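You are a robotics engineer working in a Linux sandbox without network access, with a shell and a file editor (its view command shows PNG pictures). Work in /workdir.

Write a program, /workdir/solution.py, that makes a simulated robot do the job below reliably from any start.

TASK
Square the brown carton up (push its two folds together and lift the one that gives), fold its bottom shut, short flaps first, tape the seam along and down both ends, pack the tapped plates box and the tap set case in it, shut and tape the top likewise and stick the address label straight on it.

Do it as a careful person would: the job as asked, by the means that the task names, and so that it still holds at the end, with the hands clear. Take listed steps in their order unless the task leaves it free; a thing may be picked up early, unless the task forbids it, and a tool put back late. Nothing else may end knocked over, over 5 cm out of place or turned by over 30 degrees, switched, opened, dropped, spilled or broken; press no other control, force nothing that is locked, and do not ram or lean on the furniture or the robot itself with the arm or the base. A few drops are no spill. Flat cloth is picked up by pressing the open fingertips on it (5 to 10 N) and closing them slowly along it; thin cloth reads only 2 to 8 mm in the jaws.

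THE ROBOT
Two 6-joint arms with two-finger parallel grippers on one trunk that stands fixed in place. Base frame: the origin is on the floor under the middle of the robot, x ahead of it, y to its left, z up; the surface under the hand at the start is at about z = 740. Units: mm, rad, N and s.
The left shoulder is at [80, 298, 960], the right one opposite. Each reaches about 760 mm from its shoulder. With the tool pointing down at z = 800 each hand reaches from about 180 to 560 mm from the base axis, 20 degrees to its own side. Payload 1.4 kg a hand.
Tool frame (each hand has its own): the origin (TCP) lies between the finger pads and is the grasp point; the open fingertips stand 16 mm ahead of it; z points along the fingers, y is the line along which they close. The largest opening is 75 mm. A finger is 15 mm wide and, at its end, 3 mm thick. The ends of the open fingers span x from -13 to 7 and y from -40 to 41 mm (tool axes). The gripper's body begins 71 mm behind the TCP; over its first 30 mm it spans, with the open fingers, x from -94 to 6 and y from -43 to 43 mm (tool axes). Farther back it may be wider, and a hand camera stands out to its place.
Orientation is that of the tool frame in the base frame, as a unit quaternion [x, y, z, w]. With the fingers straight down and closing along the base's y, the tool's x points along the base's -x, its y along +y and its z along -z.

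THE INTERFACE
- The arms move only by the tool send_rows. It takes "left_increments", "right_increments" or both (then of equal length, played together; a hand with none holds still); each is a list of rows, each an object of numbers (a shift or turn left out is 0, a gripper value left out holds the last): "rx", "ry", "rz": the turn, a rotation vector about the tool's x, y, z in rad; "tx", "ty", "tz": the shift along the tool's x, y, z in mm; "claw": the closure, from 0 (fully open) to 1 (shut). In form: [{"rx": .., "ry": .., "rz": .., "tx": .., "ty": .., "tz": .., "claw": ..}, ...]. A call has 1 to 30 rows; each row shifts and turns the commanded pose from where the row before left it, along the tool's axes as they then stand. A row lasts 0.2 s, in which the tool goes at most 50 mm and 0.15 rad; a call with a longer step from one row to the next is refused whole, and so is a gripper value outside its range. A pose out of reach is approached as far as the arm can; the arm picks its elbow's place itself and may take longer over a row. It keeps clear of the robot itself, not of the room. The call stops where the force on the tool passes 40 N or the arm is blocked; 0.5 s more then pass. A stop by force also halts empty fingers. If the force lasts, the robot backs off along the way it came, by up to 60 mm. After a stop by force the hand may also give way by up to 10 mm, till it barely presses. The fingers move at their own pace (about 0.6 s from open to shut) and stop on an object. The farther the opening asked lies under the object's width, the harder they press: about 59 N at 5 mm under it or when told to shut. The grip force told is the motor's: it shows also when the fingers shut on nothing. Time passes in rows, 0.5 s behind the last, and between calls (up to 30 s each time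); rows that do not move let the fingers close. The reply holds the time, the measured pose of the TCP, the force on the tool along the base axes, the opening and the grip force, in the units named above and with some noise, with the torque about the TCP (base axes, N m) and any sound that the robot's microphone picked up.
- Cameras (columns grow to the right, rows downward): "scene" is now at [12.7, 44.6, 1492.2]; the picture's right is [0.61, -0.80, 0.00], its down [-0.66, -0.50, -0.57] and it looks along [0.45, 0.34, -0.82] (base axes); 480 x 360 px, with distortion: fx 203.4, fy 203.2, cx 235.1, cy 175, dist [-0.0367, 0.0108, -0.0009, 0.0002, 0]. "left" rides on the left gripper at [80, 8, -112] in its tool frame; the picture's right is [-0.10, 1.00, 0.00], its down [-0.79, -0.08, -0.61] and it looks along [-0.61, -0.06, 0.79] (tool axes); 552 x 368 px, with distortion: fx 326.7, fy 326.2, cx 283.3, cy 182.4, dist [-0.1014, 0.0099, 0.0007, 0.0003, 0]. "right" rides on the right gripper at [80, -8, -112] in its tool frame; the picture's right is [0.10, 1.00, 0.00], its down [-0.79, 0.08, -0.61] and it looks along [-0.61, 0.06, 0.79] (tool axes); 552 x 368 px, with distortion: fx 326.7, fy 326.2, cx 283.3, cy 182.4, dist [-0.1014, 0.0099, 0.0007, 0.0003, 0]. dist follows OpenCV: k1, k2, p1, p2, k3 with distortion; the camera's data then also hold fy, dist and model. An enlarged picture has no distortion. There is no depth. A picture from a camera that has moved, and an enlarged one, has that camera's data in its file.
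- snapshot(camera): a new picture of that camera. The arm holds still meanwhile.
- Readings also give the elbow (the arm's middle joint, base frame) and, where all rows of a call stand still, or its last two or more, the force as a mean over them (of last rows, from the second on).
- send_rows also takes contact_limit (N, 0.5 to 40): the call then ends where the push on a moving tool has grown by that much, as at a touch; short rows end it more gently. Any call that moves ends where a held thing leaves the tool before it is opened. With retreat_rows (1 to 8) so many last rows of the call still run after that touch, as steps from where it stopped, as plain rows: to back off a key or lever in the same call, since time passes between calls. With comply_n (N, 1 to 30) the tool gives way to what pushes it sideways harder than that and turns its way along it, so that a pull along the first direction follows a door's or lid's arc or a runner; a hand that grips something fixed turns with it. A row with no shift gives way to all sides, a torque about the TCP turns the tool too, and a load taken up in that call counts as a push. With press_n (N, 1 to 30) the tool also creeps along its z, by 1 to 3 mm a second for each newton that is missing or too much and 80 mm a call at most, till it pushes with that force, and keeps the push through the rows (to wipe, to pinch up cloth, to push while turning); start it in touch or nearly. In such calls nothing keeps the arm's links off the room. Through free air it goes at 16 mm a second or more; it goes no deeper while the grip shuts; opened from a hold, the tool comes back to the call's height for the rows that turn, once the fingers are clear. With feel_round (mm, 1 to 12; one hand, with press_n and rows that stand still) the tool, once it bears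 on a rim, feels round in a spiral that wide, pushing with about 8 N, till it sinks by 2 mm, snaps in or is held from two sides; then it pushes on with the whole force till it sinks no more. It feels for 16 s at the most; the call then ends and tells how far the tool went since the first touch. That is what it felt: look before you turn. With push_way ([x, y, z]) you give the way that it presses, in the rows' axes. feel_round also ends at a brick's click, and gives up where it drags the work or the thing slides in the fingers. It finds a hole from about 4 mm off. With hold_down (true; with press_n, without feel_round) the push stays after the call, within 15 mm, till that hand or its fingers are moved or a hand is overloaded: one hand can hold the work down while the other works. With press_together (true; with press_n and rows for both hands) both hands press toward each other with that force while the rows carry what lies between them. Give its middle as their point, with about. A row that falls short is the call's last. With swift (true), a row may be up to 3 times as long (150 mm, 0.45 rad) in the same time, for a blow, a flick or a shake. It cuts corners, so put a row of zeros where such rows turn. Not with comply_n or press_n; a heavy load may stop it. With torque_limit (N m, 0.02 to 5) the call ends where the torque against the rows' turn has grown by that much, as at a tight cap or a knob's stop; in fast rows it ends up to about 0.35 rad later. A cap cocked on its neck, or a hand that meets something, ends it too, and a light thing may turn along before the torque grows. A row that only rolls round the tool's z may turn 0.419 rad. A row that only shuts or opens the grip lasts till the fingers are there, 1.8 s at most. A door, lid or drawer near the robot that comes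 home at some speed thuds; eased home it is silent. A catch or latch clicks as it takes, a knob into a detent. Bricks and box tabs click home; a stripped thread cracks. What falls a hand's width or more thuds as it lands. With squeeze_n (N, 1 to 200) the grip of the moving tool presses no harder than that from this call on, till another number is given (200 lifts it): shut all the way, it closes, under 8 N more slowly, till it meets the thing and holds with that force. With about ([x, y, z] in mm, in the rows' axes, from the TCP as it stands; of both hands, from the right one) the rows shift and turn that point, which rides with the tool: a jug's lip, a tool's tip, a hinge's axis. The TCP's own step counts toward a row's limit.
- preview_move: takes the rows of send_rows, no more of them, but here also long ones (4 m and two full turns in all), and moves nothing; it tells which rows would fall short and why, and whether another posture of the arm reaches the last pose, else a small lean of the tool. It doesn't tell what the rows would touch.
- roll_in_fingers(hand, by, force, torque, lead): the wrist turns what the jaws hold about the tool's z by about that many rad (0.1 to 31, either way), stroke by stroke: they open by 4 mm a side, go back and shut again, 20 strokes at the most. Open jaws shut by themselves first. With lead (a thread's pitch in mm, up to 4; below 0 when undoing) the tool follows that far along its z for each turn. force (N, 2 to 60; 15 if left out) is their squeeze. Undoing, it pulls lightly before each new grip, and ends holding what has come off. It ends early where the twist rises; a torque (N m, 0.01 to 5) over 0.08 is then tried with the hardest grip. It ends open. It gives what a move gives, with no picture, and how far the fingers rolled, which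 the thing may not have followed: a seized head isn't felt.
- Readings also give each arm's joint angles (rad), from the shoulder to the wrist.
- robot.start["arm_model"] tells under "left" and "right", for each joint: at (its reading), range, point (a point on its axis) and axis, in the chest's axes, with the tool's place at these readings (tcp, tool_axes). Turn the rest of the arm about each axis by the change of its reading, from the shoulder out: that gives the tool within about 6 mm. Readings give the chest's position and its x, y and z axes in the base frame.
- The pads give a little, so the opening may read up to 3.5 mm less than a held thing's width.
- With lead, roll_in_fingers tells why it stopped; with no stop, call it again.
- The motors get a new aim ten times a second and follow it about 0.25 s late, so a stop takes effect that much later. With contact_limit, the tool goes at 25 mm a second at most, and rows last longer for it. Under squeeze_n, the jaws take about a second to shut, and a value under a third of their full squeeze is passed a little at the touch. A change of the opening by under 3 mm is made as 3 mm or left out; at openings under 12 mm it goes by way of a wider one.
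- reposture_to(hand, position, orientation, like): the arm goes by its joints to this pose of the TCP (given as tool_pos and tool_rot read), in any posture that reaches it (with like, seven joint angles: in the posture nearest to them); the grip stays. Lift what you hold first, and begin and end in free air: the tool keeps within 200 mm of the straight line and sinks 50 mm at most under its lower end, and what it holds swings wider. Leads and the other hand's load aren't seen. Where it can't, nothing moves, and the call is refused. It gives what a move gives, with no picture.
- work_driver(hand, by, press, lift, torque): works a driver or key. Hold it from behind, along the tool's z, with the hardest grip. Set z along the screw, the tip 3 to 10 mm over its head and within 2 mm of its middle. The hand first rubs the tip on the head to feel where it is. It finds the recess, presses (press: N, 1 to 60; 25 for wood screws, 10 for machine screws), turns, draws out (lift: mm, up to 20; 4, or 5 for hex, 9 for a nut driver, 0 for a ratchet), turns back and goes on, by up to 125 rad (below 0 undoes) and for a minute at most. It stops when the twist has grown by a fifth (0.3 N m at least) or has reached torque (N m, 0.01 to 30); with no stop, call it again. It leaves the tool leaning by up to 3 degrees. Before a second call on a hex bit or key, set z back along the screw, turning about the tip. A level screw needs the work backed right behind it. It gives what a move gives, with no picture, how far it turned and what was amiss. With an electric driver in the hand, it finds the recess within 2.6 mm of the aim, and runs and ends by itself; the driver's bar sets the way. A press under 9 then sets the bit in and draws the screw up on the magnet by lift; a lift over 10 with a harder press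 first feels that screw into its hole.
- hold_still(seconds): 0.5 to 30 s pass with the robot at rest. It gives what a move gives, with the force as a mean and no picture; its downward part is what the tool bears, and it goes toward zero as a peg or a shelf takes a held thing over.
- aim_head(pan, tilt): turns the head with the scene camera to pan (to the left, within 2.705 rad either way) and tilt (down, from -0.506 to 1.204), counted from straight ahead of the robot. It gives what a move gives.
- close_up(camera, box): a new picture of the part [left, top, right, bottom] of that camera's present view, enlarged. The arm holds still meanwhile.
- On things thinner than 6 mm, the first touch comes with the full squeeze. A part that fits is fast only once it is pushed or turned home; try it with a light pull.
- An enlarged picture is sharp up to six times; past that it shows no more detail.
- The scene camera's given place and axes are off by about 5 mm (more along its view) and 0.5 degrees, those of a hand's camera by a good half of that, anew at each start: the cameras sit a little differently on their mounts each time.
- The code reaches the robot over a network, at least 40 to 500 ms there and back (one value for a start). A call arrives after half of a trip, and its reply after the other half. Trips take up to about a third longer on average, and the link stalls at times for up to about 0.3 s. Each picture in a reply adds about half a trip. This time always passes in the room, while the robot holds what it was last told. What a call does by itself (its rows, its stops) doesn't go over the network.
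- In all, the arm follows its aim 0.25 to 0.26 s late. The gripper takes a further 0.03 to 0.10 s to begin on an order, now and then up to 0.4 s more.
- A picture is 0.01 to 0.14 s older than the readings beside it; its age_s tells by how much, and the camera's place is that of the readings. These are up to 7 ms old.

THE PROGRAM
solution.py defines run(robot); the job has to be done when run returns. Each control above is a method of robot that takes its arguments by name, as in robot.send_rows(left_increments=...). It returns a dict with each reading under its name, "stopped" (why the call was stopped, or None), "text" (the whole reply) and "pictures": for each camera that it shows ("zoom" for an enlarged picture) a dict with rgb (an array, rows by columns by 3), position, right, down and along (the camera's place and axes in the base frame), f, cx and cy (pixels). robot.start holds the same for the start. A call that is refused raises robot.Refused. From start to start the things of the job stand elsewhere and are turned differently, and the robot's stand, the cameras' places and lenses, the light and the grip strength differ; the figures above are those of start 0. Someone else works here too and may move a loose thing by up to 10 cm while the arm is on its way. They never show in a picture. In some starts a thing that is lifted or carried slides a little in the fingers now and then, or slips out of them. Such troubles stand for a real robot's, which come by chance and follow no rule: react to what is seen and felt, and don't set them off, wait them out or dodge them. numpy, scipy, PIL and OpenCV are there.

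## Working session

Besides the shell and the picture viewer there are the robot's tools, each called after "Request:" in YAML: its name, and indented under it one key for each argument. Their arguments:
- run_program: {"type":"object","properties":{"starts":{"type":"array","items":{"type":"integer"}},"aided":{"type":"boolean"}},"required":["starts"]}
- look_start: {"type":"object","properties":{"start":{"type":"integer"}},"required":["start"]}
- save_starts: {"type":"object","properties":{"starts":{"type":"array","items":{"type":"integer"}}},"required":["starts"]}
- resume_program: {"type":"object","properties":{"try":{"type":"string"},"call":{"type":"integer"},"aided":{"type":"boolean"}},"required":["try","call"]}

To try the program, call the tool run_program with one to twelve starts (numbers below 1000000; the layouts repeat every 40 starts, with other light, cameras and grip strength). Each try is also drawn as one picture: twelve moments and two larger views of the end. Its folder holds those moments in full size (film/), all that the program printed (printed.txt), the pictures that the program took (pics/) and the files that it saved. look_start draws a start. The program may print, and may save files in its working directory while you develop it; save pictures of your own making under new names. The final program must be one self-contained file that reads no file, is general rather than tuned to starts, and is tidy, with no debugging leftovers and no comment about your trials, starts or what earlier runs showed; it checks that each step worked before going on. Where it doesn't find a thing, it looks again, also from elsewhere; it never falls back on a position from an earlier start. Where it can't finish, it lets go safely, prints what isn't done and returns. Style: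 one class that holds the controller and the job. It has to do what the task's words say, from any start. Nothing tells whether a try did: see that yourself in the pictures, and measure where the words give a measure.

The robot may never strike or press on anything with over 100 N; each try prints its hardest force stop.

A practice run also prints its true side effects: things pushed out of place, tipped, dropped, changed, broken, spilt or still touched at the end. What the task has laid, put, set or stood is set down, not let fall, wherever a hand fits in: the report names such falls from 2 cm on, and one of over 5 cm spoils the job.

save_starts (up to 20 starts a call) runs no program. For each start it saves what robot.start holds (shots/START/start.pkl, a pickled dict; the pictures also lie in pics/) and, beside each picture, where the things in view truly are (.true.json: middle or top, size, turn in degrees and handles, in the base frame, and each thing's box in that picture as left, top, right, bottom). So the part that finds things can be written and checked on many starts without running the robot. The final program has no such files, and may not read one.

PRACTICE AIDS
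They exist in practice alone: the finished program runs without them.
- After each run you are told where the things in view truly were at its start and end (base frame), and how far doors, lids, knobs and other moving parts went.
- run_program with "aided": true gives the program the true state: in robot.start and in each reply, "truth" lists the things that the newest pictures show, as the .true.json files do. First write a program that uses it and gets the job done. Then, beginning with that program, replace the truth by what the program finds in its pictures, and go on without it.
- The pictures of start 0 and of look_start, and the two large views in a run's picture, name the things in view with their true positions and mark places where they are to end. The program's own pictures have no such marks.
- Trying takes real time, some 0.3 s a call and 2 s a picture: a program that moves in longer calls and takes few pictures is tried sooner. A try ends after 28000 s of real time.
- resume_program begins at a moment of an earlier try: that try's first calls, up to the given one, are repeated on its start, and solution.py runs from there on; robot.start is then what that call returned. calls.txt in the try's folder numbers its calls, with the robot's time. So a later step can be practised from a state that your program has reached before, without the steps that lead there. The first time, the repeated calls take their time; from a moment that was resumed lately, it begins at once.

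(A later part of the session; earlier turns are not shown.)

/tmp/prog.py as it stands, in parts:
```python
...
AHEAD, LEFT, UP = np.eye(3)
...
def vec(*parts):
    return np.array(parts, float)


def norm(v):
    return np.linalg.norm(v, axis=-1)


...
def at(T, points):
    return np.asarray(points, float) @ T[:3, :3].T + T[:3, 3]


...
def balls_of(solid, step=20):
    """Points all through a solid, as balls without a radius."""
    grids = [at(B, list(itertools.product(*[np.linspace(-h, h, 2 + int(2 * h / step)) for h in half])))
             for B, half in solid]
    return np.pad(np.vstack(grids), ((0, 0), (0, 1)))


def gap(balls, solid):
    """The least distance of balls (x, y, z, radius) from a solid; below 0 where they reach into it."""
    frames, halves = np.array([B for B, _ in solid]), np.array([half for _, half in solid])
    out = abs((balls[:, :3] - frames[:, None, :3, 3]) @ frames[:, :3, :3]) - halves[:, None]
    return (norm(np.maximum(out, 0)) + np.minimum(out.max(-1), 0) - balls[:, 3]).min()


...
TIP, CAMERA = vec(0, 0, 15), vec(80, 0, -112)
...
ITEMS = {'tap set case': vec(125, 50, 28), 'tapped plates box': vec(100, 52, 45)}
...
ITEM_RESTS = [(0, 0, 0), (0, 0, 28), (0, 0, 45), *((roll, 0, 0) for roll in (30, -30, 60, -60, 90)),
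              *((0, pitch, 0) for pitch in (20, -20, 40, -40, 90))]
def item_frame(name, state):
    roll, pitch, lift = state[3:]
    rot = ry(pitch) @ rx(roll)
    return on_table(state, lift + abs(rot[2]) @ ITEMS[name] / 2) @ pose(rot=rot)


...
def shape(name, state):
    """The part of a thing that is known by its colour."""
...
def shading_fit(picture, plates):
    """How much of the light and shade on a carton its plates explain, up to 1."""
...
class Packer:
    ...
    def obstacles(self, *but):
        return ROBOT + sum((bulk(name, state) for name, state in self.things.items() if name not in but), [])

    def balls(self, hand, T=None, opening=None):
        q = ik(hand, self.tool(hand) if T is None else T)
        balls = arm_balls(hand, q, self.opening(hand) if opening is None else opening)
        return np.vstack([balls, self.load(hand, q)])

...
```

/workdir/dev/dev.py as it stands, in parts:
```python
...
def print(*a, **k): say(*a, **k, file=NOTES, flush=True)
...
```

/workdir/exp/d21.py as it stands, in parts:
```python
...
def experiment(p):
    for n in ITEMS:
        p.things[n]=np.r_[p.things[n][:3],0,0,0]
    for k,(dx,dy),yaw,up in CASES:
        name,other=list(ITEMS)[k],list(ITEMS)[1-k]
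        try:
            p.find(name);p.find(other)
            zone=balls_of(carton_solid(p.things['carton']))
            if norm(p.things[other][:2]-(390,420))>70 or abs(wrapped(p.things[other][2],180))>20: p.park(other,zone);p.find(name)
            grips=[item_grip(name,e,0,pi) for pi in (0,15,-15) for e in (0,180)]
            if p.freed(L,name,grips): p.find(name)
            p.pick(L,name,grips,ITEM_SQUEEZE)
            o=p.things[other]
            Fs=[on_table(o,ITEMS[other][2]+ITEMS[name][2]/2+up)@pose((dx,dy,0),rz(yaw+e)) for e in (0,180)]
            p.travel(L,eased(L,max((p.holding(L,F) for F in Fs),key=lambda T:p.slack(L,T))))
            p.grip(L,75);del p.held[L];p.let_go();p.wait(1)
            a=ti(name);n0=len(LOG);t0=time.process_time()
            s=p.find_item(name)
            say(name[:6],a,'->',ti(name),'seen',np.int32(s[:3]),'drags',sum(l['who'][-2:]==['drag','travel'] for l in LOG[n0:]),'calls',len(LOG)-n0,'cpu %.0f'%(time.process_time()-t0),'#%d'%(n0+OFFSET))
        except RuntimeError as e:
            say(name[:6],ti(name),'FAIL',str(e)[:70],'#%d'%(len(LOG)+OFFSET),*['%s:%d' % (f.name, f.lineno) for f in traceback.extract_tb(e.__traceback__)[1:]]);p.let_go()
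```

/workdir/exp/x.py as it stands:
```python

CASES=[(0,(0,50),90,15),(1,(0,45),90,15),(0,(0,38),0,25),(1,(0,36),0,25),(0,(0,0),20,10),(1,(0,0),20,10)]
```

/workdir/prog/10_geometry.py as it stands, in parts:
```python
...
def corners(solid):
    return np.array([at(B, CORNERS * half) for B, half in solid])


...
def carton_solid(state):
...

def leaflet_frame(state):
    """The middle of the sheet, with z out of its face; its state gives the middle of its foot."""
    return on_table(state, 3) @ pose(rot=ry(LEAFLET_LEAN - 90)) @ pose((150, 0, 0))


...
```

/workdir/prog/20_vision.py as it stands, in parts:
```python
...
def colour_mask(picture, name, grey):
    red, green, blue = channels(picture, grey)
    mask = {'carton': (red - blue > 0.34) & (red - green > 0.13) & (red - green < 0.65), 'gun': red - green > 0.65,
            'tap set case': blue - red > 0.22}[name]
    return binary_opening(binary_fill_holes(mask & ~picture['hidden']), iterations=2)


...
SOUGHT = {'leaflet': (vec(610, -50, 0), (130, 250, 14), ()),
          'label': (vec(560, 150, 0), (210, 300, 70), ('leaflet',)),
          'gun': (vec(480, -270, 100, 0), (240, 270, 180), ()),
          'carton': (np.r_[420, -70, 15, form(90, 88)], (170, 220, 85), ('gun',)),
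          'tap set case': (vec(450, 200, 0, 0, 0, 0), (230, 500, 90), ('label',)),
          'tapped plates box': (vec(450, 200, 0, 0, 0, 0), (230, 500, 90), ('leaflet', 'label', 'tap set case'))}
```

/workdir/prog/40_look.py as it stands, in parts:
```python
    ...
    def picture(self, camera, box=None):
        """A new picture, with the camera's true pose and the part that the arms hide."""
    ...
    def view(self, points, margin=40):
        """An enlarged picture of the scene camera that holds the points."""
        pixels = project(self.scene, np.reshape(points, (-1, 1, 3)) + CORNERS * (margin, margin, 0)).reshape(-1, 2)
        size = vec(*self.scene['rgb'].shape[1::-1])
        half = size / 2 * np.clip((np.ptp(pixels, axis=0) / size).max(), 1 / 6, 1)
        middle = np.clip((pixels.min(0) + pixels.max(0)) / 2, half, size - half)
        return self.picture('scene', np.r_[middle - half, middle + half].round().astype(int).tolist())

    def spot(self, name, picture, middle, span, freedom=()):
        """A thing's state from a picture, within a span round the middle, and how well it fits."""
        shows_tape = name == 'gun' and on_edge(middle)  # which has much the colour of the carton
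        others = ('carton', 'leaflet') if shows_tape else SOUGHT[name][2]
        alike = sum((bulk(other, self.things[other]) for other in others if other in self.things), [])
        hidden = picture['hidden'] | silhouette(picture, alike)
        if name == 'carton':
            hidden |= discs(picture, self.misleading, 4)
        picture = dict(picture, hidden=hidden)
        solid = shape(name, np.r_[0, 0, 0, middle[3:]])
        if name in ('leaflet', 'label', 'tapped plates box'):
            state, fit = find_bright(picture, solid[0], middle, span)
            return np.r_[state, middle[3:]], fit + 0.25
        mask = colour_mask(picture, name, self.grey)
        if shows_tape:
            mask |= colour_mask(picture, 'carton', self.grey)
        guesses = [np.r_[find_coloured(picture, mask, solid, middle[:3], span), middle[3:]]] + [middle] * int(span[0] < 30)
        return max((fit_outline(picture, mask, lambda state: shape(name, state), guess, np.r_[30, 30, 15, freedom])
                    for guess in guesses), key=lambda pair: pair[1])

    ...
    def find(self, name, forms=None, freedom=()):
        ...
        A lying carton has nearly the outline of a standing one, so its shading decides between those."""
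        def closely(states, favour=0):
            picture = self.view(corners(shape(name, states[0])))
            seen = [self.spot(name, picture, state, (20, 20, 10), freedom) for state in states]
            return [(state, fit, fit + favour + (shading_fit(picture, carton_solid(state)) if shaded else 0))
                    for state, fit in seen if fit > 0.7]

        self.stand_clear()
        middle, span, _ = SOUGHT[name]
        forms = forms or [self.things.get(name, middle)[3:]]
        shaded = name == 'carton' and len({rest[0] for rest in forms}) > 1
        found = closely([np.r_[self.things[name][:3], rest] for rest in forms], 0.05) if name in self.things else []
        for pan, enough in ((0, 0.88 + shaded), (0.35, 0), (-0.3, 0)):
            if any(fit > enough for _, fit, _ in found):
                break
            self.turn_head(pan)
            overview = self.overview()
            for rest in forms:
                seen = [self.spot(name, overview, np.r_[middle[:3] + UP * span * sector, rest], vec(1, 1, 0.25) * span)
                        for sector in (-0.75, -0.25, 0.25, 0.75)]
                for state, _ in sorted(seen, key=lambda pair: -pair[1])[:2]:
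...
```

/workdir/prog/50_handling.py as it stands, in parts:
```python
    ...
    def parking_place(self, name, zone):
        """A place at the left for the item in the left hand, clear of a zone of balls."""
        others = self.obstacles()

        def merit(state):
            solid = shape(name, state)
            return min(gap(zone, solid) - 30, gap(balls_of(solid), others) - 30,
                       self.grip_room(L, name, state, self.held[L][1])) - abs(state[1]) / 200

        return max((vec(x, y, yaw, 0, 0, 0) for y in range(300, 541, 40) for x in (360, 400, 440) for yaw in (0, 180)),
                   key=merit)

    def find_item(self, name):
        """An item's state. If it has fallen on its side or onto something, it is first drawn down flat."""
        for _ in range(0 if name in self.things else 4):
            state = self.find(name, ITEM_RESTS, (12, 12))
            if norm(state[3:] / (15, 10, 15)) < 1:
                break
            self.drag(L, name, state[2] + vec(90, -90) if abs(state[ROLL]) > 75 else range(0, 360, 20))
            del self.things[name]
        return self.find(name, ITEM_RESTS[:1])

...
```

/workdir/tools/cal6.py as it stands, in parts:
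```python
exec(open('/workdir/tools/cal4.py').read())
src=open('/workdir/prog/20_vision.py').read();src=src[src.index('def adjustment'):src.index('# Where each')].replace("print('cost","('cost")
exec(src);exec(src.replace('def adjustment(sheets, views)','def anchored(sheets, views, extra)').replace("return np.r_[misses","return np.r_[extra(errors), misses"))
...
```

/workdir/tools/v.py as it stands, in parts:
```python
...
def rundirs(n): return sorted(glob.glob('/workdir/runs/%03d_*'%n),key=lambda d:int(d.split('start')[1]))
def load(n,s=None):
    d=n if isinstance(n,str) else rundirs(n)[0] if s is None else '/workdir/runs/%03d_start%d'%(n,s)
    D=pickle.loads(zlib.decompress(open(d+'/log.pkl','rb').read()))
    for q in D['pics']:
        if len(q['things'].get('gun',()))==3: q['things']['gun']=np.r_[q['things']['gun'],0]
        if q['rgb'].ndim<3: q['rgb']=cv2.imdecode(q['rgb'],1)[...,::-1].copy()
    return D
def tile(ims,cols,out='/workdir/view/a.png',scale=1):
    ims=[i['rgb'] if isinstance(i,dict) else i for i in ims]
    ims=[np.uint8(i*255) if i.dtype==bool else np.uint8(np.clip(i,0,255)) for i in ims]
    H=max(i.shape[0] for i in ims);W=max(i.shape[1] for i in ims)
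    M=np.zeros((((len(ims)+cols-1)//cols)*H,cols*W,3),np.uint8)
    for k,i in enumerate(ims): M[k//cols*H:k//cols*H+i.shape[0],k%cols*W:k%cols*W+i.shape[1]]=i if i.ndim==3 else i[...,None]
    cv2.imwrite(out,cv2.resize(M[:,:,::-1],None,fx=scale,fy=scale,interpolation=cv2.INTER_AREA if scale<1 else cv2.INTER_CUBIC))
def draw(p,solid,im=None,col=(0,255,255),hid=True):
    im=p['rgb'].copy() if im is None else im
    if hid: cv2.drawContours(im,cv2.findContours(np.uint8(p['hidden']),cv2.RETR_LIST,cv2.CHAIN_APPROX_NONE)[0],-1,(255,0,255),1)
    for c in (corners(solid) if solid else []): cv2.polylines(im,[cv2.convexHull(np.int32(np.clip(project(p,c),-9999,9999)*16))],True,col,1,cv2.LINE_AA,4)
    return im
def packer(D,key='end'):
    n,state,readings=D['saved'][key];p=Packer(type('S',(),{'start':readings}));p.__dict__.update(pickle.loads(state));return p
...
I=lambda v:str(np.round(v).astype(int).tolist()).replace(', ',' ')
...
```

View /workdir/view/a.png

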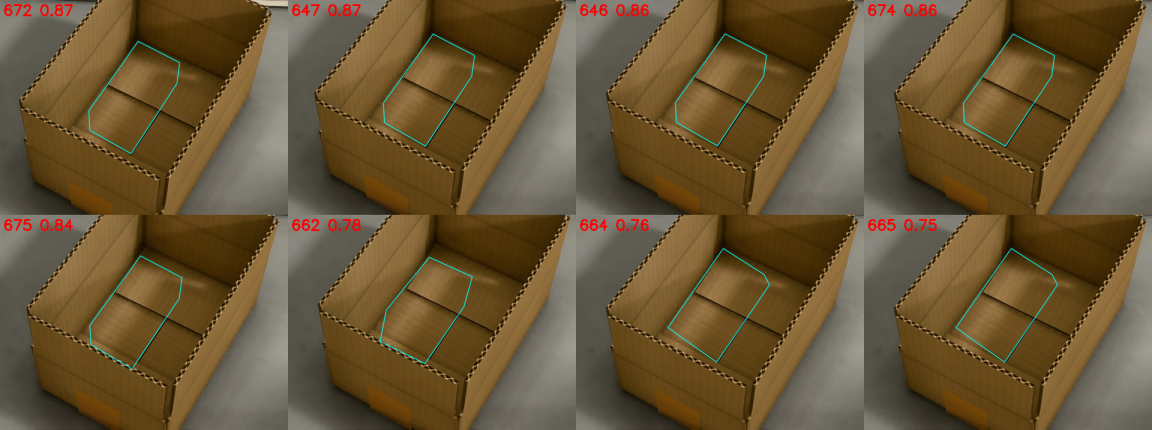

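```bash
cd /workdir && cat > /tmp/a.py <<'E'
exec(open('tools/v.py').read())
D=load(105)
P=[q for q in D['pics'] if q['n'] in (645,676,677)]+[q for q in D['pics'] if 498<q['n']<506][:3]
ims=[]
p=packer(D)
for q in P:
    ims.append(draw(q,None))
tile(ims,3,scale=.8)
E
python3 /tmp/a.py
```

```text
(no output)
```

View /workdir/view/a.png

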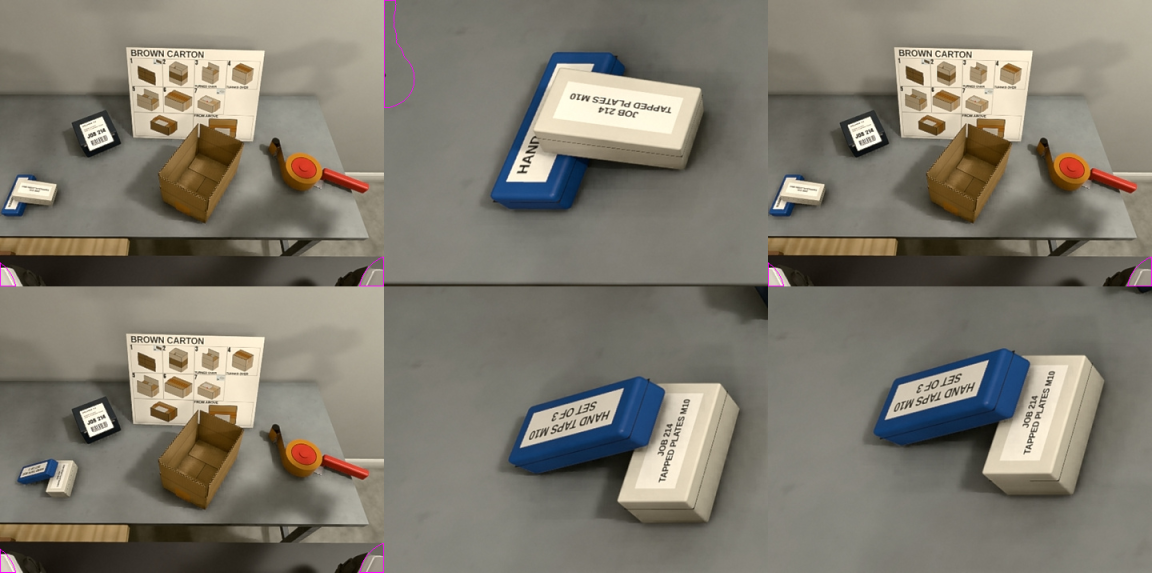

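```bash
cd /workdir && python3 - <<'E'
f='prog/40_look.py';s=open(f).read()
s=s.replace("""        solid = shape(name, np.r_[0, 0, 0, middle[3:]])
        if name in ('leaflet',""","""        solid = shape(name, np.r_[0, 0, 0, middle[3:]])
        if name == 'tapped plates box':
            for other in ('carton', 'tap set case'):
                picture['rgb'] = picture['rgb'] * ~colour_mask(picture, other, self.grey)[..., None]
        if name in ('leaflet',""")
open(f,'w').write(s)
f='prog/20_vision.py';s=open(f).read()
s=s.replace("('leaflet', 'label', 'tap set case'))}","('leaflet', 'label'))}")
open(f,'w').write(s)
f='tools/v.py';s=open(f).read()
s=s.replace("""        if q['rgb'].ndim<3""","""        for n in ITEMS:
            if len(q['things'].get(n,()))==3: q['things'][n]=np.r_[q['things'][n],0,0,0]
        if q['rgb'].ndim<3""")
open(f,'w').write(s)
E
cat > /tmp/a.py <<'E'
exec(open('tools/v.py').read())
D=load(105);p=packer(D);name='tapped plates box'
o,c=[[q for q in D['pics'] if q['n']==n][0] for n in (645,676)]
p.things=o['things'];middle,span,_=SOUGHT[name]
for rest in ITEM_RESTS:
    seen=[p.spot(name,o,np.r_[middle[:3]+UP*span*s,rest],vec(1,1,.25)*span) for s in (-.75,-.25,.25,.75)]
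    out=[]
    for s,f in sorted(seen,key=lambda x:-x[1])[:2]:
        s2,f2=p.spot(name,c,s,(20,20,10));out.append('%s %.2f -> %s %.2f'%(I(s[:3]),f,I(s2[:3]),f2))
    print(rest,*out,sep=' | ')
E
python3 /tmp/a.py
cat > /tmp/b.py <<'E'
exec(open('tools/v.py').read())
from multiprocessing import Pool
name='tapped plates box'
def one(d):
    D=load(d);p=packer(D);out=[]
    for q in D['pics']:
        for nm,state,fit,middle,span,fr in q.get('spots',[]):
            if nm==name and span[0]<30 and fit>.7:
                p.things=q['things'];s,f=p.spot(name,q,np.r_[middle[:3],0,0,0],span)
                out.append((d[-12:],q['n'],q['camera'],fit,f,norm(s[:2]-state[:2]),abs(s[2]-state[2])))
    return out
with Pool(os.cpu_count()) as P: O=sum(P.map(one,rundirs(103)+rundirs(100)+rundirs(97)+rundirs(96)),[])
print(len(O),os.cpu_count())
A=np.array([o[3:] for o in O]);np.set_printoptions(precision=2);print(np.percentile(A,[0,1,5,50,95,99,100],0))
for o in O:
    if (o[5]>1.5 or o[6]>1.5 or o[3]-o[4]>.04) : print(o[:3],np.array(o[3:]))
E
python3 /tmp/b.py | head -50
```

```text
(0, 0, 0) | [368 466 -97] 1.06 -> [363 461 -98] 1.03 | [368 466 83] 1.06 -> [363 461 82] 1.03
(0, 0, 28) | [353 446 -97] 1.09 -> [350 445 -96] 1.03 | [353 446 83] 1.09 -> [350 445 84] 1.03
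(0, 0, 45) | [344 435 84] 1.03 -> [329 419 83] 0.74 | [344 435 -96] 1.03 -> [329 419 -98] 0.74
(30, 0, 0) | [372 458 -100] 1.06 -> [371 456 -102] 0.91 | [359 455 88] 0.83 -> [362 455 103] 0.65
(-30, 0, 0) | [372 458 80] 1.06 -> [371 456 78] 0.92 | [359 455 -92] 0.83 -> [362 455 -77] 0.65
(60, 0, 0) | [217 -143 -88] 0.80 -> [187 -174 -108] 0.45 | [342 447 38] 0.70 -> [346 451 51] 0.66
(-60, 0, 0) | [361 454 80] 0.81 -> [362 456 81] 0.71 | [464 -214 47] 0.70 -> [434 -245 27] 0.45
(90, 0, 0) | [371 454 -77] 0.70 -> [376 461 -89] 0.57 | [221 -270 69] 0.69 -> [191 -301 49] 0.45
(0, 20, 0) | [358 451 -92] 1.15 -> [357 450 -93] 1.13 | [357 457 83] 0.84 -> [356 459 75] 0.81
(0, -20, 0) | [358 451 88] 1.15 -> [357 450 87] 1.13 | [357 457 -97] 0.84 -> [356 459 -105] 0.81
(0, 40, 0) | [351 451 -83] 1.12 -> [352 450 -83] 0.98 | [359 471 83] 0.74 -> [357 469 86] 0.66
(0, -40, 0) | [351 451 97] 1.12 -> [352 450 97] 0.98 | [247 32 -86] 0.70 -> [216 1 -106] 0.45
(0, 90, 0) | [218 -235 -72] 0.75 -> [187 -265 -92] 0.45 | [352 451 75] 0.72 -> [356 451 89] 0.69
538 2
[[ 0.75  0.25  0.    0.  ]
 [ 0.76  0.76  0.    0.  ]
 [ 0.98  1.06  0.    0.  ]
 [ 1.12  1.13  0.    0.  ]
 [ 1.15  1.16  0.51  0.32]
 [ 1.16  1.18  0.77  0.65]
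 [ 1.17  1.18 32.8  12.6 ]]
('103_start116', 642, 'scene') [ 0.83  0.25 24.37  4.48]
('100_start106', 25, 'scene') [ 0.76  0.4  32.8  12.6 ]
```

```bash
cd /workdir && cat > /tmp/b.py <<'E'
exec(open('tools/v.py').read())
from multiprocessing import Pool
def one(d):
    D=load(d);p=packer(D);out=[]
    for name in ITEMS:
        Q=[(q,s) for q in D['pics'] if q['camera']=='scene' and 'closely' in D['log'][q['n']-1]['who'] for s in q.get('spots',[]) if s[0]==name and s[2]>.88 and q['n']>D['saved'][1][0]-15]
        for q,(nm,state,fit,*_) in (Q[0],Q[-1]):
            p.things=q['things'];eye=q['pose'][:3,3];res=[]
            for rest in ITEM_RESTS:
                s=np.r_[state[:3],rest];c=item_frame(name,s)[:3,3];c0=item_frame(name,np.r_[state[:3],0,0,0])[:3,3]
                s[:2]=(eye+(c0-eye)*(c[2]-eye[2])/(c0[2]-eye[2]))[:2]
                res.append(p.spot(name,q,s,(20,20,10),(12,12)))
            flat=max(f for s,f in res if norm(s[3:]/(15,10,15))<1);s,f=max([(s,f) for s,f in res if norm(s[3:]/(15,10,15))>=1],key=lambda x:x[1])
            out.append((d[-8:],q['n'],name[:6],round(float(flat),2),I(s),round(float(f-flat),3)))
    return out
with Pool(2) as P: O=sum(P.map(one,rundirs(103)+rundirs(100)),[])
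for n in ('tap se','tapped'):
    o=[x for x in O if x[2]==n];print(n,len(o),min(x[3] for x in o))
    for x in sorted(o,key=lambda x:-x[-1])[:6]: print(x)
E
time python3 /tmp/b.py | head -50
```

```text
multiprocessing.pool.RemoteTraceback: 
"""
Traceback (most recent call last):
  File "/tmp/b.py", line 13, in one
    flat=max(f for s,f in res if norm(s[3:]/(15,10,15))<1);s,f=max([(s,f) for s,f in res if norm(s[3:]/(15,10,15))>=1],key=lambda x:x[1])
ValueError: max() iterable argument is empty
"""

The above exception was the direct cause of the following exception:

Traceback (most recent call last):
  File "/tmp/b.py", line 16, in <module>
    with Pool(2) as P: O=sum(P.map(one,rundirs(103)+rundirs(100)),[])
                             ~~~~~^^^^^^^^^^^^^^^^^^^^^^^^^^^^^^^
ValueError: max() iterable argument is empty

real	1m9.148s
user	2m8.043s
sys	0m1.480s
```

```bash
cd /workdir && sed -i 's/flat=max(f for s,f in res if norm(s\[3:\]\/(15,10,15))<1);/flat=max([f for s,f in res if norm(s[3:]\/(15,10,15))<1],default=0);/; s/I(s),round/I(res[0][0]),I(s),round/' /tmp/b.py && time OMP_NUM_THREADS=1 python3 /tmp/b.py | head -50
```

```text
tap se 48 0.0
('start117', 480, 'tap se', 0.0, '[361 453 6 5 10 0]', '[361 453 6 5 10 0]', 0.873)
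('start105', 486, 'tap se', 0.92, '[361 453 2 5 8 0]', '[357 448 3 26 11 0]', 0.055)
('start113', 480, 'tap se', 0.9, '[355 496 3 1 5 0]', '[355 493 0 -16 0 0]', 0.044)
('start108', 141, 'tap se', 0.97, '[515 217 82 0 0 0]', '[501 210 75 -23 13 0]', 0.022)
('start111', 139, 'tap se', 0.97, '[470 260 80 0 0 0]', '[461 254 75 -17 8 0]', 0.014)
('start119', 493, 'tap se', 0.93, '[355 491 3 4 5 0]', '[356 494 0 -17 0 0]', 0.014)
tapped 48 1.09
('start115', 510, 'tapped', 1.11, '[363 500 0 0 0 0]', '[362 497 0 90 0 0]', 0.007)
('start109', 487, 'tapped', 1.12, '[361 459 0 0 0 0]', '[360 457 -1 90 0 0]', -0.006)
('start120', 144, 'tapped', 1.17, '[298 335 59 0 0 0]', '[291 326 60 0 -20 0]', -0.006)
('start120', 499, 'tapped', 1.17, '[298 335 59 0 0 0]', '[291 326 60 0 -20 0]', -0.006)
('start126', 590, 'tapped', 1.12, '[362 460 0 0 0 0]', '[361 457 0 90 0 0]', -0.007)
('start121', 505, 'tapped', 1.13, '[363 419 0 0 0 0]', '[362 417 -1 90 0 0]', -0.012)
real	1m10.241s
user	2m17.072s
sys	0m1.400s
```

```bash
cd /workdir && python3 - <<'E'
def sub(f,a,b):
    s=open(f).read();assert s.count(a)==1,(f,a);open(f,'w').write(s.replace(a,b))
sub('prog/40_look.py',"""        def closely(states, favour=0):
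            picture = self.view(corners(shape(name, states[0])))
            seen = [self.spot(name, picture, state, (20, 20, 10), freedom) for state in states]
            return [(state, fit, fit + favour + (shading_fit(picture, carton_solid(state)) if shaded else 0))
                    for state, fit in seen if fit > 0.7]
""","""        def credit(picture, state):
            if name == 'carton' and len({rest[0] for rest in forms}) > 1:
                return shading_fit(picture, carton_solid(state))
            return 0.06 * (name in ITEMS and lies_flat(state))

        def closely(states, favour=0):
            picture = self.view(corners(shape(name, states[0])))
            seen = [self.spot(name, picture, state, (20, 20, 10), freedom) for state in states]
            return [(state, fit, fit + favour + credit(picture, state)) for state, fit in seen if fit > 0.7]
""")
sub('prog/40_look.py',"""        shaded = name == 'carton' and len({rest[0] for rest in forms}) > 1
""","")
sub('prog/50_handling.py',"norm(state[3:] / (15, 10, 15)) < 1","lies_flat(state)")
sub('prog/10_geometry.py',"""def leaflet_frame(""","""def lies_flat(state):
    return norm(state[3:]) < 13


def leaflet_frame(""")
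E
grep -n "def lies\|def flat\|flat(" prog/*.py | head; sed -i 's/^CASES=.*/CASES=[(1,(0,45),90,15),(0,(0,38),0,25),(1,(0,36),0,25),(0,(0,0),20,10),(1,(0,0),20,10)]/' exp/x.py; ./build -r 103_start113 9 exp/d21.py exp/x.py
```

```text
prog/10_geometry.py:338:def lies_flat(state):
prog/40_look.py:66:            return 0.06 * (name in ITEMS and lies_flat(state))
prog/50_handling.py:105:            if lies_flat(state):
resume 103_start113 478
```

Request:
resume_program:
  try: "103_start113"
  call: 478
  aided: true

```text
start 113: the program ran to its end; ended at 900 s after 6 calls; force stops 0; side effects: none; picture: runs/106_start113/film.png
truly, at the start (base frame, mm): brown carton middle [453.0, -34.0, 742.0], turned -93.0 degrees; tapped plates box middle [282.0, 164.0, 762.0], turned -86.0 degrees; brown carton inside top [413.0, -33.0, 813.0], turned -93.0 degrees; tap set case middle [470.0, 175.0, 754.0], turned 17.0 degrees; address label middle [544.0, 307.0, 815.0], turned -60.0 degrees; brown carton front bottom flap middle [372.0, -31.0, 742.0], turned to 0.0 degrees (shut 90.0, open 0.0); brown carton left bottom flap middle [377.0, -1.0, 748.0], turned to 0.0 degrees (shut 90.0, open 0.0); brown carton back bottom flap middle [365.0, -170.0, 751.0], turned to 0.0 degrees (shut 90.0, open 0.0); brown carton left wall middle [454.0, -4.0, 748.0], turned to 2.0 degrees (shut 90.0, open 0.0); label feeder middle [567.0, 320.0, 777.0], turned -60.0 degrees; brown carton back wall middle [447.0, -174.0, 751.0], turned to 178.0 degrees (shut 90.0, open 0.0); brown carton left top flap middle [532.0, -8.0, 748.0], turned to 0.0 degrees (shut 90.0, open 0.0); brown carton front top flap middle [534.0, -38.0, 742.0], turned to 0.0 degrees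 (shut 90.0, open 0.0); brown carton back top flap middle [528.0, -178.0, 751.0], turned to 0.0 degrees (shut 90.0, open 0.0); leaflet middle [667.0, -8.0, 873.0], turned -92.0 degrees; thick washer middle [103.0, 501.0, 774.0], turned 0.0 degrees
truly, at the end (base frame, mm): brown carton middle [431.0, 32.0, 787.0], turned -32.0 degrees; tapped plates box middle [360.0, 384.0, 762.0], turned 0.0 degrees; brown carton inside top [393.0, -29.0, 748.0], turned -32.0 degrees; tap set case middle [353.0, 503.0, 754.0], turned 0.0 degrees; address label middle [544.0, 307.0, 815.0], turned -60.0 degrees
truly, parts that move: brown carton front bottom flap turns from 90 (shut) to 0 (open) degrees: 0 at the start, 0 to 0 on the way, 0 at the end; brown carton left bottom flap turns from 90 (shut) to 0 (open) degrees: 0 at the start, 0 to 0 on the way, 0 at the end; brown carton back bottom flap turns from 90 (shut) to 0 (open) degrees: 0 at the start, 0 to 0 on the way, 0 at the end; brown carton left wall turns from 90 (shut) to 0 (open) degrees: 2 at the start, 2 to 2 on the way, 2 at the end; brown carton back wall turns from 90 (shut) to 0 (open) degrees: 178 at the start, 178 to 178 on the way, 178 at the end; brown carton left top flap turns from 90 (shut) to 0 (open) degrees: 0 at the start, 0 to 0 on the way, 0 at the end; brown carton front top flap turns from 90 (shut) to 0 (open) degrees: 0 at the start, 0 to 0 on the way, 0 at the end; brown carton back top flap turns from 90 (shut) to 0 (open) degrees: 0 at the start, 0 to 0 on the way, -0 at the end
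experiment:2099 find:1131 NameError("name 'shaded' is not defined")
```

```bash
cd /workdir && python3 - <<'E'
def sub(f,a,b):
    s=open(f).read();assert s.count(a)==1,(f,a);open(f,'w').write(s.replace(a,b))
sub('prog/40_look.py',"""            if name == 'carton' and len({rest[0] for rest in forms}) > 1:
                return shading_fit(picture, carton_solid(state))
            return 0.06 * (name in ITEMS and lies_flat(state))
""","""            return shading_fit(picture, carton_solid(state)) if shaded else 0.06 * (name in ITEMS and lies_flat(state))
""")
sub('prog/40_look.py',"""        found = closely([np.r_""","""        shaded = name == 'carton' and len({rest[0] for rest in forms}) > 1
        found = closely([np.r_""")
E
ls tools; python3 -m pyflakes --version; ./build -r 103_start113 9 exp/d21.py exp/x.py
```

```text
cal.py
cal2.py
cal3.py
cal4.py
cal5.py
cal6.py
cal7.py
col.py
cr.py
ed.py
fo.py
fr.py
gf.py
lay.py
lf.py
m.py
mm.py
mock.py
mont.py
off.py
park.py
passes.py
proof.py
reg.py
reg2.py
slips.py
tile.py
tp.py
u.py
v.py
resume 103_start113 478
python3.13: No module named pyflakes
```

Request:
resume_program:
  try: "103_start113"
  call: 478
  aided: true

```text
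start 113: the program ran to its end; ended at 1292 s after 345 calls; force stops 0; side effects: none; picture: runs/107_start113/film.png
truly, at the start (base frame, mm): brown carton middle [453.0, -34.0, 742.0], turned -93.0 degrees; tapped plates box middle [282.0, 164.0, 762.0], turned -86.0 degrees; brown carton inside top [413.0, -33.0, 813.0], turned -93.0 degrees; tap set case middle [470.0, 175.0, 754.0], turned 17.0 degrees; address label middle [544.0, 307.0, 815.0], turned -60.0 degrees; brown carton front bottom flap middle [372.0, -31.0, 742.0], turned to 0.0 degrees (shut 90.0, open 0.0); brown carton left bottom flap middle [377.0, -1.0, 748.0], turned to 0.0 degrees (shut 90.0, open 0.0); brown carton back bottom flap middle [365.0, -170.0, 751.0], turned to 0.0 degrees (shut 90.0, open 0.0); brown carton left wall middle [454.0, -4.0, 748.0], turned to 2.0 degrees (shut 90.0, open 0.0); label feeder middle [567.0, 320.0, 777.0], turned -60.0 degrees; brown carton back wall middle [447.0, -174.0, 751.0], turned to 178.0 degrees (shut 90.0, open 0.0); brown carton left top flap middle [532.0, -8.0, 748.0], turned to 0.0 degrees (shut 90.0, open 0.0); brown carton front top flap middle [534.0, -38.0, 742.0], turned to 0.0 degrees (shut 90.0, open 0.0); brown carton back top flap middle [528.0, -178.0, 751.0], turned to 0.0 degrees (shut 90.0, open 0.0); leaflet middle [667.0, -8.0, 873.0], turned -92.0 degrees; thick washer middle [103.0, 501.0, 774.0], turned 0.0 degrees
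truly, at the end (base frame, mm): brown carton middle [431.0, 32.0, 787.0], turned -32.0 degrees; tapped plates box middle [366.0, 369.0, 766.0], turned -3.0 degrees; brown carton inside top [393.0, -29.0, 748.0], turned -32.0 degrees; tap set case middle [367.0, 366.0, 806.0], turned 16.0 degrees; address label middle [544.0, 307.0, 815.0], turned -60.0 degrees
truly, parts that move: brown carton front bottom flap turns from 90 (shut) to 0 (open) degrees: 0 at the start, 0 to 90.2 on the way, 90.2 at the end; brown carton left bottom flap turns from 90 (shut) to 0 (open) degrees: 0 at the start, 0 to 89.9 on the way, 89.9 at the end; brown carton back bottom flap turns from 90 (shut) to 0 (open) degrees: 0 at the start, 0 to 90.3 on the way, 90.3 at the end; brown carton left wall turns from 90 (shut) to 0 (open) degrees: 2 at the start, 2 to 87.3 on the way, 87.3 at the end; brown carton back wall turns from 90 (shut) to 0 (open) degrees: 178 at the start, 92.7 to 178 on the way, 92.7 at the end; brown carton left top flap turns from 90 (shut) to 0 (open) degrees: 0 at the start, 0 to 1.4 on the way, 1.4 at the end; brown carton front top flap turns from 90 (shut) to 0 (open) degrees: 0 at the start, 0 to 1.1 on the way, 1.1 at the end; brown carton back top flap turns from 90 (shut) to 0 (open) degrees: 0 at the start, 0 to 0 on the way, -0 at the end
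tapped [354 554 779] y90 t22 -> [354 554 778] y90 t20 seen [370 544 102] drags 1 calls 74 cpu 35 #514
tap se [355 492 754] y0 t0 FAIL the tapped plates box does not stay where it is seen #628 park:1350 pick:1251 approach:1169
tapped [366 369 766] y-3 t90 -> [366 369 766] y-3 t90 seen [371 364  -3] drags 0 calls 28 cpu 16 #704
tap se [367 366 806] y16 t0 -> [367 366 806] y16 t0 seen [393 387  15] drags 0 calls 28 cpu 8 #764
tapped [366 369 766] y-3 t90 FAIL the tapped plates box is not to be seen #808 find:1143
```

```bash
cd /workdir && cat > /tmp/a.py <<'E'
exec(open('tools/v.py').read())
D=load(107)
for i,l in enumerate(D['log']):
    if 'drag' in l['who']:
        T={t['name']:t for t in l.get('truth') or []};t=T.get('tapped plates box',{})
        print(i+479,l['who'][-1],I(at(l['tool'][L],TIP)),I(at(l['aim'][L],TIP)),I(l['left_wrist_force']),t.get('centre'),t.get('tilt'),T.get('tap set case',{}).get('centre'))
for a,b in ((514,545),(550,590)):
    S=[(round(float(s[2]),2),q['n'],I(s[1])) for q in D['pics'] if a<q['n']<b for s in q.get('spots',[]) if s[4][0]<30]
    print(sorted(S)[::-1][:6])
E
python3 /tmp/a.py; ./show make_room
```

```text
542 travel [362 486 846] [262 488 993] [-1 -1 0] [354.0, 554.0, 779.0] 22 [355.0, 497.0, 754.0]
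543 move [362 486 824] [363 485 845] [-1 0 0] [354.0, 554.0, 779.0] 22 [355.0, 497.0, 754.0]
544 move [363 486 817] [363 485 823] [-1 -1 0] [354.0, 554.0, 779.0] 22 [355.0, 497.0, 754.0]
545 move [362 486 812] [363 485 817] [0 0 1] [354.0, 554.0, 779.0] 22 [355.0, 497.0, 754.0]
546 move [363 486 805] [363 485 811] [1 0 1] [354.0, 554.0, 779.0] 22 [355.0, 497.0, 754.0]
547 move [362 485 799] [363 485 805] [0 0 0] [354.0, 554.0, 779.0] 22 [355.0, 497.0, 754.0]
548 move [363 484 793] [363 485 799] [0 2 1] [354.0, 554.0, 779.0] 22 [355.0, 497.0, 754.0]
549 move [363 485 787] [363 485 793] [0 0 1] [354.0, 554.0, 779.0] 22 [355.0, 497.0, 754.0]
550 move [362 485 781] [363 485 787] [0 0 1] [354.0, 554.0, 779.0] 22 [355.0, 497.0, 754.0]
551 move [362 485 776] [363 485 781] [0 0 1] [354.0, 554.0, 779.0] 22 [355.0, 497.0, 754.0]
552 move [362 485 770] [363 485 775] [0 0 0] [354.0, 554.0, 779.0] 22 [355.0, 497.0, 754.0]
553 move [349 406 769] [363 485 769] [0 0 0] [354.0, 554.0, 778.0] 20 [355.0, 492.0, 754.0]
554 move [348 405 769] [349 406 769] [0 -1 0] [354.0, 554.0, 778.0] 20 [355.0, 492.0, 754.0]
555 move [349 405 819] [349 406 769] [0 1 -1] [354.0, 554.0, 778.0] 20 [355.0, 492.0, 754.0]
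654 travel [361 487 809] [262 488 993] [2 0 0] [354.0, 554.0, 778.0] 20 [355.0, 492.0, 754.0]
655 move [361 488 786] [360 488 808] [0 -1 0] [354.0, 554.0, 778.0] 20 [355.0, 492.0, 754.0]
656 move [360 488 780] [360 488 786] [-1 0 0] [354.0, 554.0, 778.0] 20 [355.0, 492.0, 754.0]
657 move [361 488 774] [360 488 780] [0 1 1] [354.0, 554.0, 778.0] 20 [355.0, 492.0, 754.0]
658 move [360 488 769] [360 488 774] [1 -1 2] [354.0, 554.0, 778.0] 20 [355.0, 492.0, 754.0]
659 move [360 489 767] [360 488 768] [0 -4 12] [354.0, 554.0, 778.0] 20 [355.0, 492.0, 754.0]
660 move [372 420 767] [360 488 762] [0 2 7] [355.0, 548.0, 762.0] 0 [366.0, 428.0, 754.0]
661 move [371 422 768] [373 410 762] [-1 -1 3] [355.0, 548.0, 762.0] 0 [366.0, 428.0, 754.0]
662 move [372 421 815] [372 420 767] [-1 0 0] [355.0, 548.0, 762.0] 0 [366.0, 428.0, 754.0]
735 travel [359 293 808] [262 488 993] [0 0 1] [366.0, 369.0, 766.0] 90 [357.0, 297.0, 754.0]
736 move [361 293 785] [360 294 808] [0 1 0] [366.0, 369.0, 766.0] 90 [357.0, 297.0, 754.0]
737 move [361 292 780] [360 294 786] [0 0 0] [366.0, 369.0, 766.0] 90 [357.0, 297.0, 754.0]
738 move [361 291 774] [360 294 780] [-1 0 0] [366.0, 369.0, 766.0] 90 [357.0, 297.0, 754.0]
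739 move [360 292 768] [360 294 774] [0 -1 1] [366.0, 369.0, 766.0] 90 [357.0, 297.0, 754.0]
740 move [360 294 767] [360 294 768] [-2 -4 21] [366.0, 369.0, 766.0] 90 [357.0, 298.0, 754.0]
741 move [351 227 768] [360 294 762] [1 2 9] [366.0, 369.0, 766.0] 90 [351.0, 235.0, 754.0]
742 move [353 229 769] [346 215 762] [-1 0 1] [366.0, 369.0, 766.0] 90 [351.0, 235.0, 754.0]
743 move [353 230 817] [351 227 768] [0 0 0] [366.0, 369.0, 766.0] 90 [351.0, 235.0, 754.0]
[(0.71, 534, '[363 485 -94 0 -20 0]'), (0.69, 540, '[219 -235 -72 0 90 0]'), (0.69, 524, '[349 464 -3 -30 0 0]'), (0.68, 525, '[349 464 -3 -30 0 0]'), (0.66, 526, '[216 -143 -90 60 0 0]'), (0.64, 536, '[239 25 -71 0 40 0]')]
[(0.72, 585, '[370 545 102 0 0 0]'), (0.72, 583, '[347 468 88 0 90 0]'), (0.72, 560, '[369 550 99 0 0 0]'), (0.7, 589, '[359 488 0 0 0 0]'), (0.69, 584, '[221 -236 -78 0 90 0]'), (0.67, 567, '[348 455 -10 -30 0 0]')]
    def make_room(self):
        """Parks the items that are in the way and slides the flat carton to where it can be squared."""
        work = balls_of([(on_table(self.work_spot()), vec(120, 150, 20))], 30)
        for leeway in range(12, 52, 5):
            for name in sorted(ITEMS, key=lambda name: name in self.things):  # one that has fallen may hide the other
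                self.find_item(name)
            self.find('gun')
            state = self.find('carton')
            spot = max((np.r_[x, y, facing(x, y + 70)[2], state[3:]] for x in (380, 395, 410) for y in range(-150, 11, 20)),
                       key=lambda spot: self.squaring_room(spot) - norm(spot[:2] - (400, -60)) / 25)
            zone = np.vstack([work, self.squaring_zone(spot)]
                             + [balls_of(carton_solid(place), 30) + (0, 0, 0, 15) for place in np.linspace(state, spot, 4)])
            in_the_way = [name for name in ITEMS if gap(zone, shape(name, self.things[name])) < 18]
            if in_the_way:
                self.park(in_the_way[-1], zone)
            elif norm((spot - state)[:3] * (1, 1, 2)) > leeway:
                self.slide(spot)
            else:
                return
        raise RuntimeError('there is no room to square the carton')
```

```bash
cd /workdir && python3 - <<'E'
def sub(f,a,b):
    s=open(f).read();assert s.count(a)==1,(f,a);open(f,'w').write(s.replace(a,b))
sub('prog/40_look.py',"""            return shading_fit(picture, carton_solid(state)) if shaded else 0.06 * (name in ITEMS and lies_flat(state))
""","""            if name in ITEMS and lies_flat(state):
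                return 0.06 if gap(balls_of(shape(name, state)), self.obstacles(name)) > -10 else -0.1
            return shading_fit(picture, carton_solid(state)) if shaded else 0
""")
sub('prog/40_look.py',"(0.35, 0), (-0.3, 0))","(0.35, 0.8), (-0.3, 0.8))")
sub('prog/50_handling.py','''        """A place at the left for the item in the left hand, clear of a zone of balls."""
        others = self.obstacles()
''','''        """A place at the left for the item in the left hand, clear of a zone of balls; nearer if it is packed sooner."""
        others, wanted = self.obstacles(), 300 + 200 * list(ITEMS).index(name)
''')
sub('prog/50_handling.py',"- abs(state[1]) / 200","- abs(state[1] - wanted) / 200")
E
./show gap; ./show balls_of; cat tools/mm.py; ./build -r 103_start113 9 exp/d21.py exp/x.py
```

```text
def gap(balls, solid):
    """The least distance of balls (x, y, z, radius) from a solid; below 0 where they reach into it."""
    frames, halves = np.array([B for B, _ in solid]), np.array([half for _, half in solid])
    out = abs((balls[:, :3] - frames[:, None, :3, 3]) @ frames[:, :3, :3]) - halves[:, None]
    return (norm(np.maximum(out, 0)) + np.minimum(out.max(-1), 0) - balls[:, 3]).min()

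def balls_of(solid, step=20):
    """Points all through a solid, as balls without a radius."""
    grids = [at(B, list(itertools.product(*[np.linspace(-h, h, 2 + int(2 * h / step)) for h in half])))
             for B, half in solid]
    return np.pad(np.vstack(grids), ((0, 0), (0, 1)))

"""mock over many layouts; prints per source line the worst values"""
exec(open('/workdir/tools/mock.py').read())
import io,contextlib
from multiprocessing import Pool
def f(s):
    m=Mock(mock_things(s));e=None
    try:
        with contextlib.redirect_stdout(io.StringIO()):
            for n in sys.argv[2:]: eval('m.'+n+'()'*('(' not in n))
    except Exception as x: e=' '.join(f.name for f in traceback.extract_tb(x.__traceback__)[2:])+' '+str(x)[:50]
    return s,m.worst,m.why,e
O={};lim=eval(os.environ.get('LIM','3,8,20'))
for s,W,why,e in Pool().map(f,eval(sys.argv[1]),1):
    if e: print(s,e)
    for k,v in W.items():
        for j in np.flatnonzero(v<lim): O.setdefault((k[0],k[1][0],('slack','room','hands')[j]),[]).append((round(v[j]),s,*(why.get(k,()) if j==1 else ())))
for k,v in sorted(O.items()): print(*k,len(v),sorted(v)[:4])
resume 103_start113 478
```

Request:
resume_program:
  try: "103_start113"
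  call: 478
  aided: true

```text
start 113: the program ran to its end; ended at 1657 s after 727 calls; force stops 0; side effects: none; picture: runs/108_start113/film.png
truly, at the start (base frame, mm): brown carton middle [453.0, -34.0, 742.0], turned -93.0 degrees; tapped plates box middle [282.0, 164.0, 762.0], turned -86.0 degrees; brown carton inside top [413.0, -33.0, 813.0], turned -93.0 degrees; tap set case middle [470.0, 175.0, 754.0], turned 17.0 degrees; address label middle [544.0, 307.0, 815.0], turned -60.0 degrees; brown carton front bottom flap middle [372.0, -31.0, 742.0], turned to 0.0 degrees (shut 90.0, open 0.0); brown carton left bottom flap middle [377.0, -1.0, 748.0], turned to 0.0 degrees (shut 90.0, open 0.0); brown carton back bottom flap middle [365.0, -170.0, 751.0], turned to 0.0 degrees (shut 90.0, open 0.0); brown carton left wall middle [454.0, -4.0, 748.0], turned to 2.0 degrees (shut 90.0, open 0.0); label feeder middle [567.0, 320.0, 777.0], turned -60.0 degrees; brown carton back wall middle [447.0, -174.0, 751.0], turned to 178.0 degrees (shut 90.0, open 0.0); brown carton left top flap middle [532.0, -8.0, 748.0], turned to 0.0 degrees (shut 90.0, open 0.0); brown carton front top flap middle [534.0, -38.0, 742.0], turned to 0.0 degrees (shut 90.0, open 0.0); brown carton back top flap middle [528.0, -178.0, 751.0], turned to 0.0 degrees (shut 90.0, open 0.0); leaflet middle [667.0, -8.0, 873.0], turned -92.0 degrees; thick washer middle [103.0, 501.0, 774.0], turned 0.0 degrees
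truly, at the end (base frame, mm): brown carton middle [431.0, 32.0, 787.0], turned -32.0 degrees; tapped plates box middle [360.0, 381.0, 766.0], turned 1.0 degrees; brown carton inside top [393.0, -29.0, 748.0], turned -32.0 degrees; tap set case middle [334.0, 572.0, 765.0], turned 4.0 degrees; address label middle [544.0, 307.0, 815.0], turned -60.0 degrees
truly, parts that move: brown carton front bottom flap turns from 90 (shut) to 0 (open) degrees: 0 at the start, 0 to 90.2 on the way, 90.2 at the end; brown carton left bottom flap turns from 90 (shut) to 0 (open) degrees: 0 at the start, 0 to 89.9 on the way, 89.9 at the end; brown carton back bottom flap turns from 90 (shut) to 0 (open) degrees: 0 at the start, 0 to 90.3 on the way, 90.3 at the end; brown carton left wall turns from 90 (shut) to 0 (open) degrees: 2 at the start, 2 to 87.3 on the way, 87.3 at the end; brown carton back wall turns from 90 (shut) to 0 (open) degrees: 178 at the start, 178 to 178 on the way, 178 at the end; brown carton left top flap turns from 90 (shut) to 0 (open) degrees: 0 at the start, 0 to 1.4 on the way, 1.4 at the end; brown carton front top flap turns from 90 (shut) to 0 (open) degrees: 0 at the start, 0 to 1.1 on the way, 1.1 at the end; brown carton back top flap turns from 90 (shut) to 0 (open) degrees: 0 at the start, 0 to 0 on the way, -0 at the end
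tapped [353 556 779] y93 t21 -> [311 624 762] y92 t0 seen [316 618 -88] drags 2 calls 231 cpu 109 #514
tap se [354 265 754] y-10 t180 -> [354 265 754] y-10 t180 seen [356 259 -10] drags 0 calls 28 cpu 8 #786
tapped [360 385 762] y1 t0 -> [360 385 762] y1 t0 seen [339 625   1] drags 1 calls 100 cpu 47 #850
tap se [334 572 765] y4 t90 FAIL the tap set case is not to be seen #1161 find_item:1345 find:1145
tapped [360 381 766] y1 t90 FAIL the tap set case is not to be seen #1190 find:1145
```

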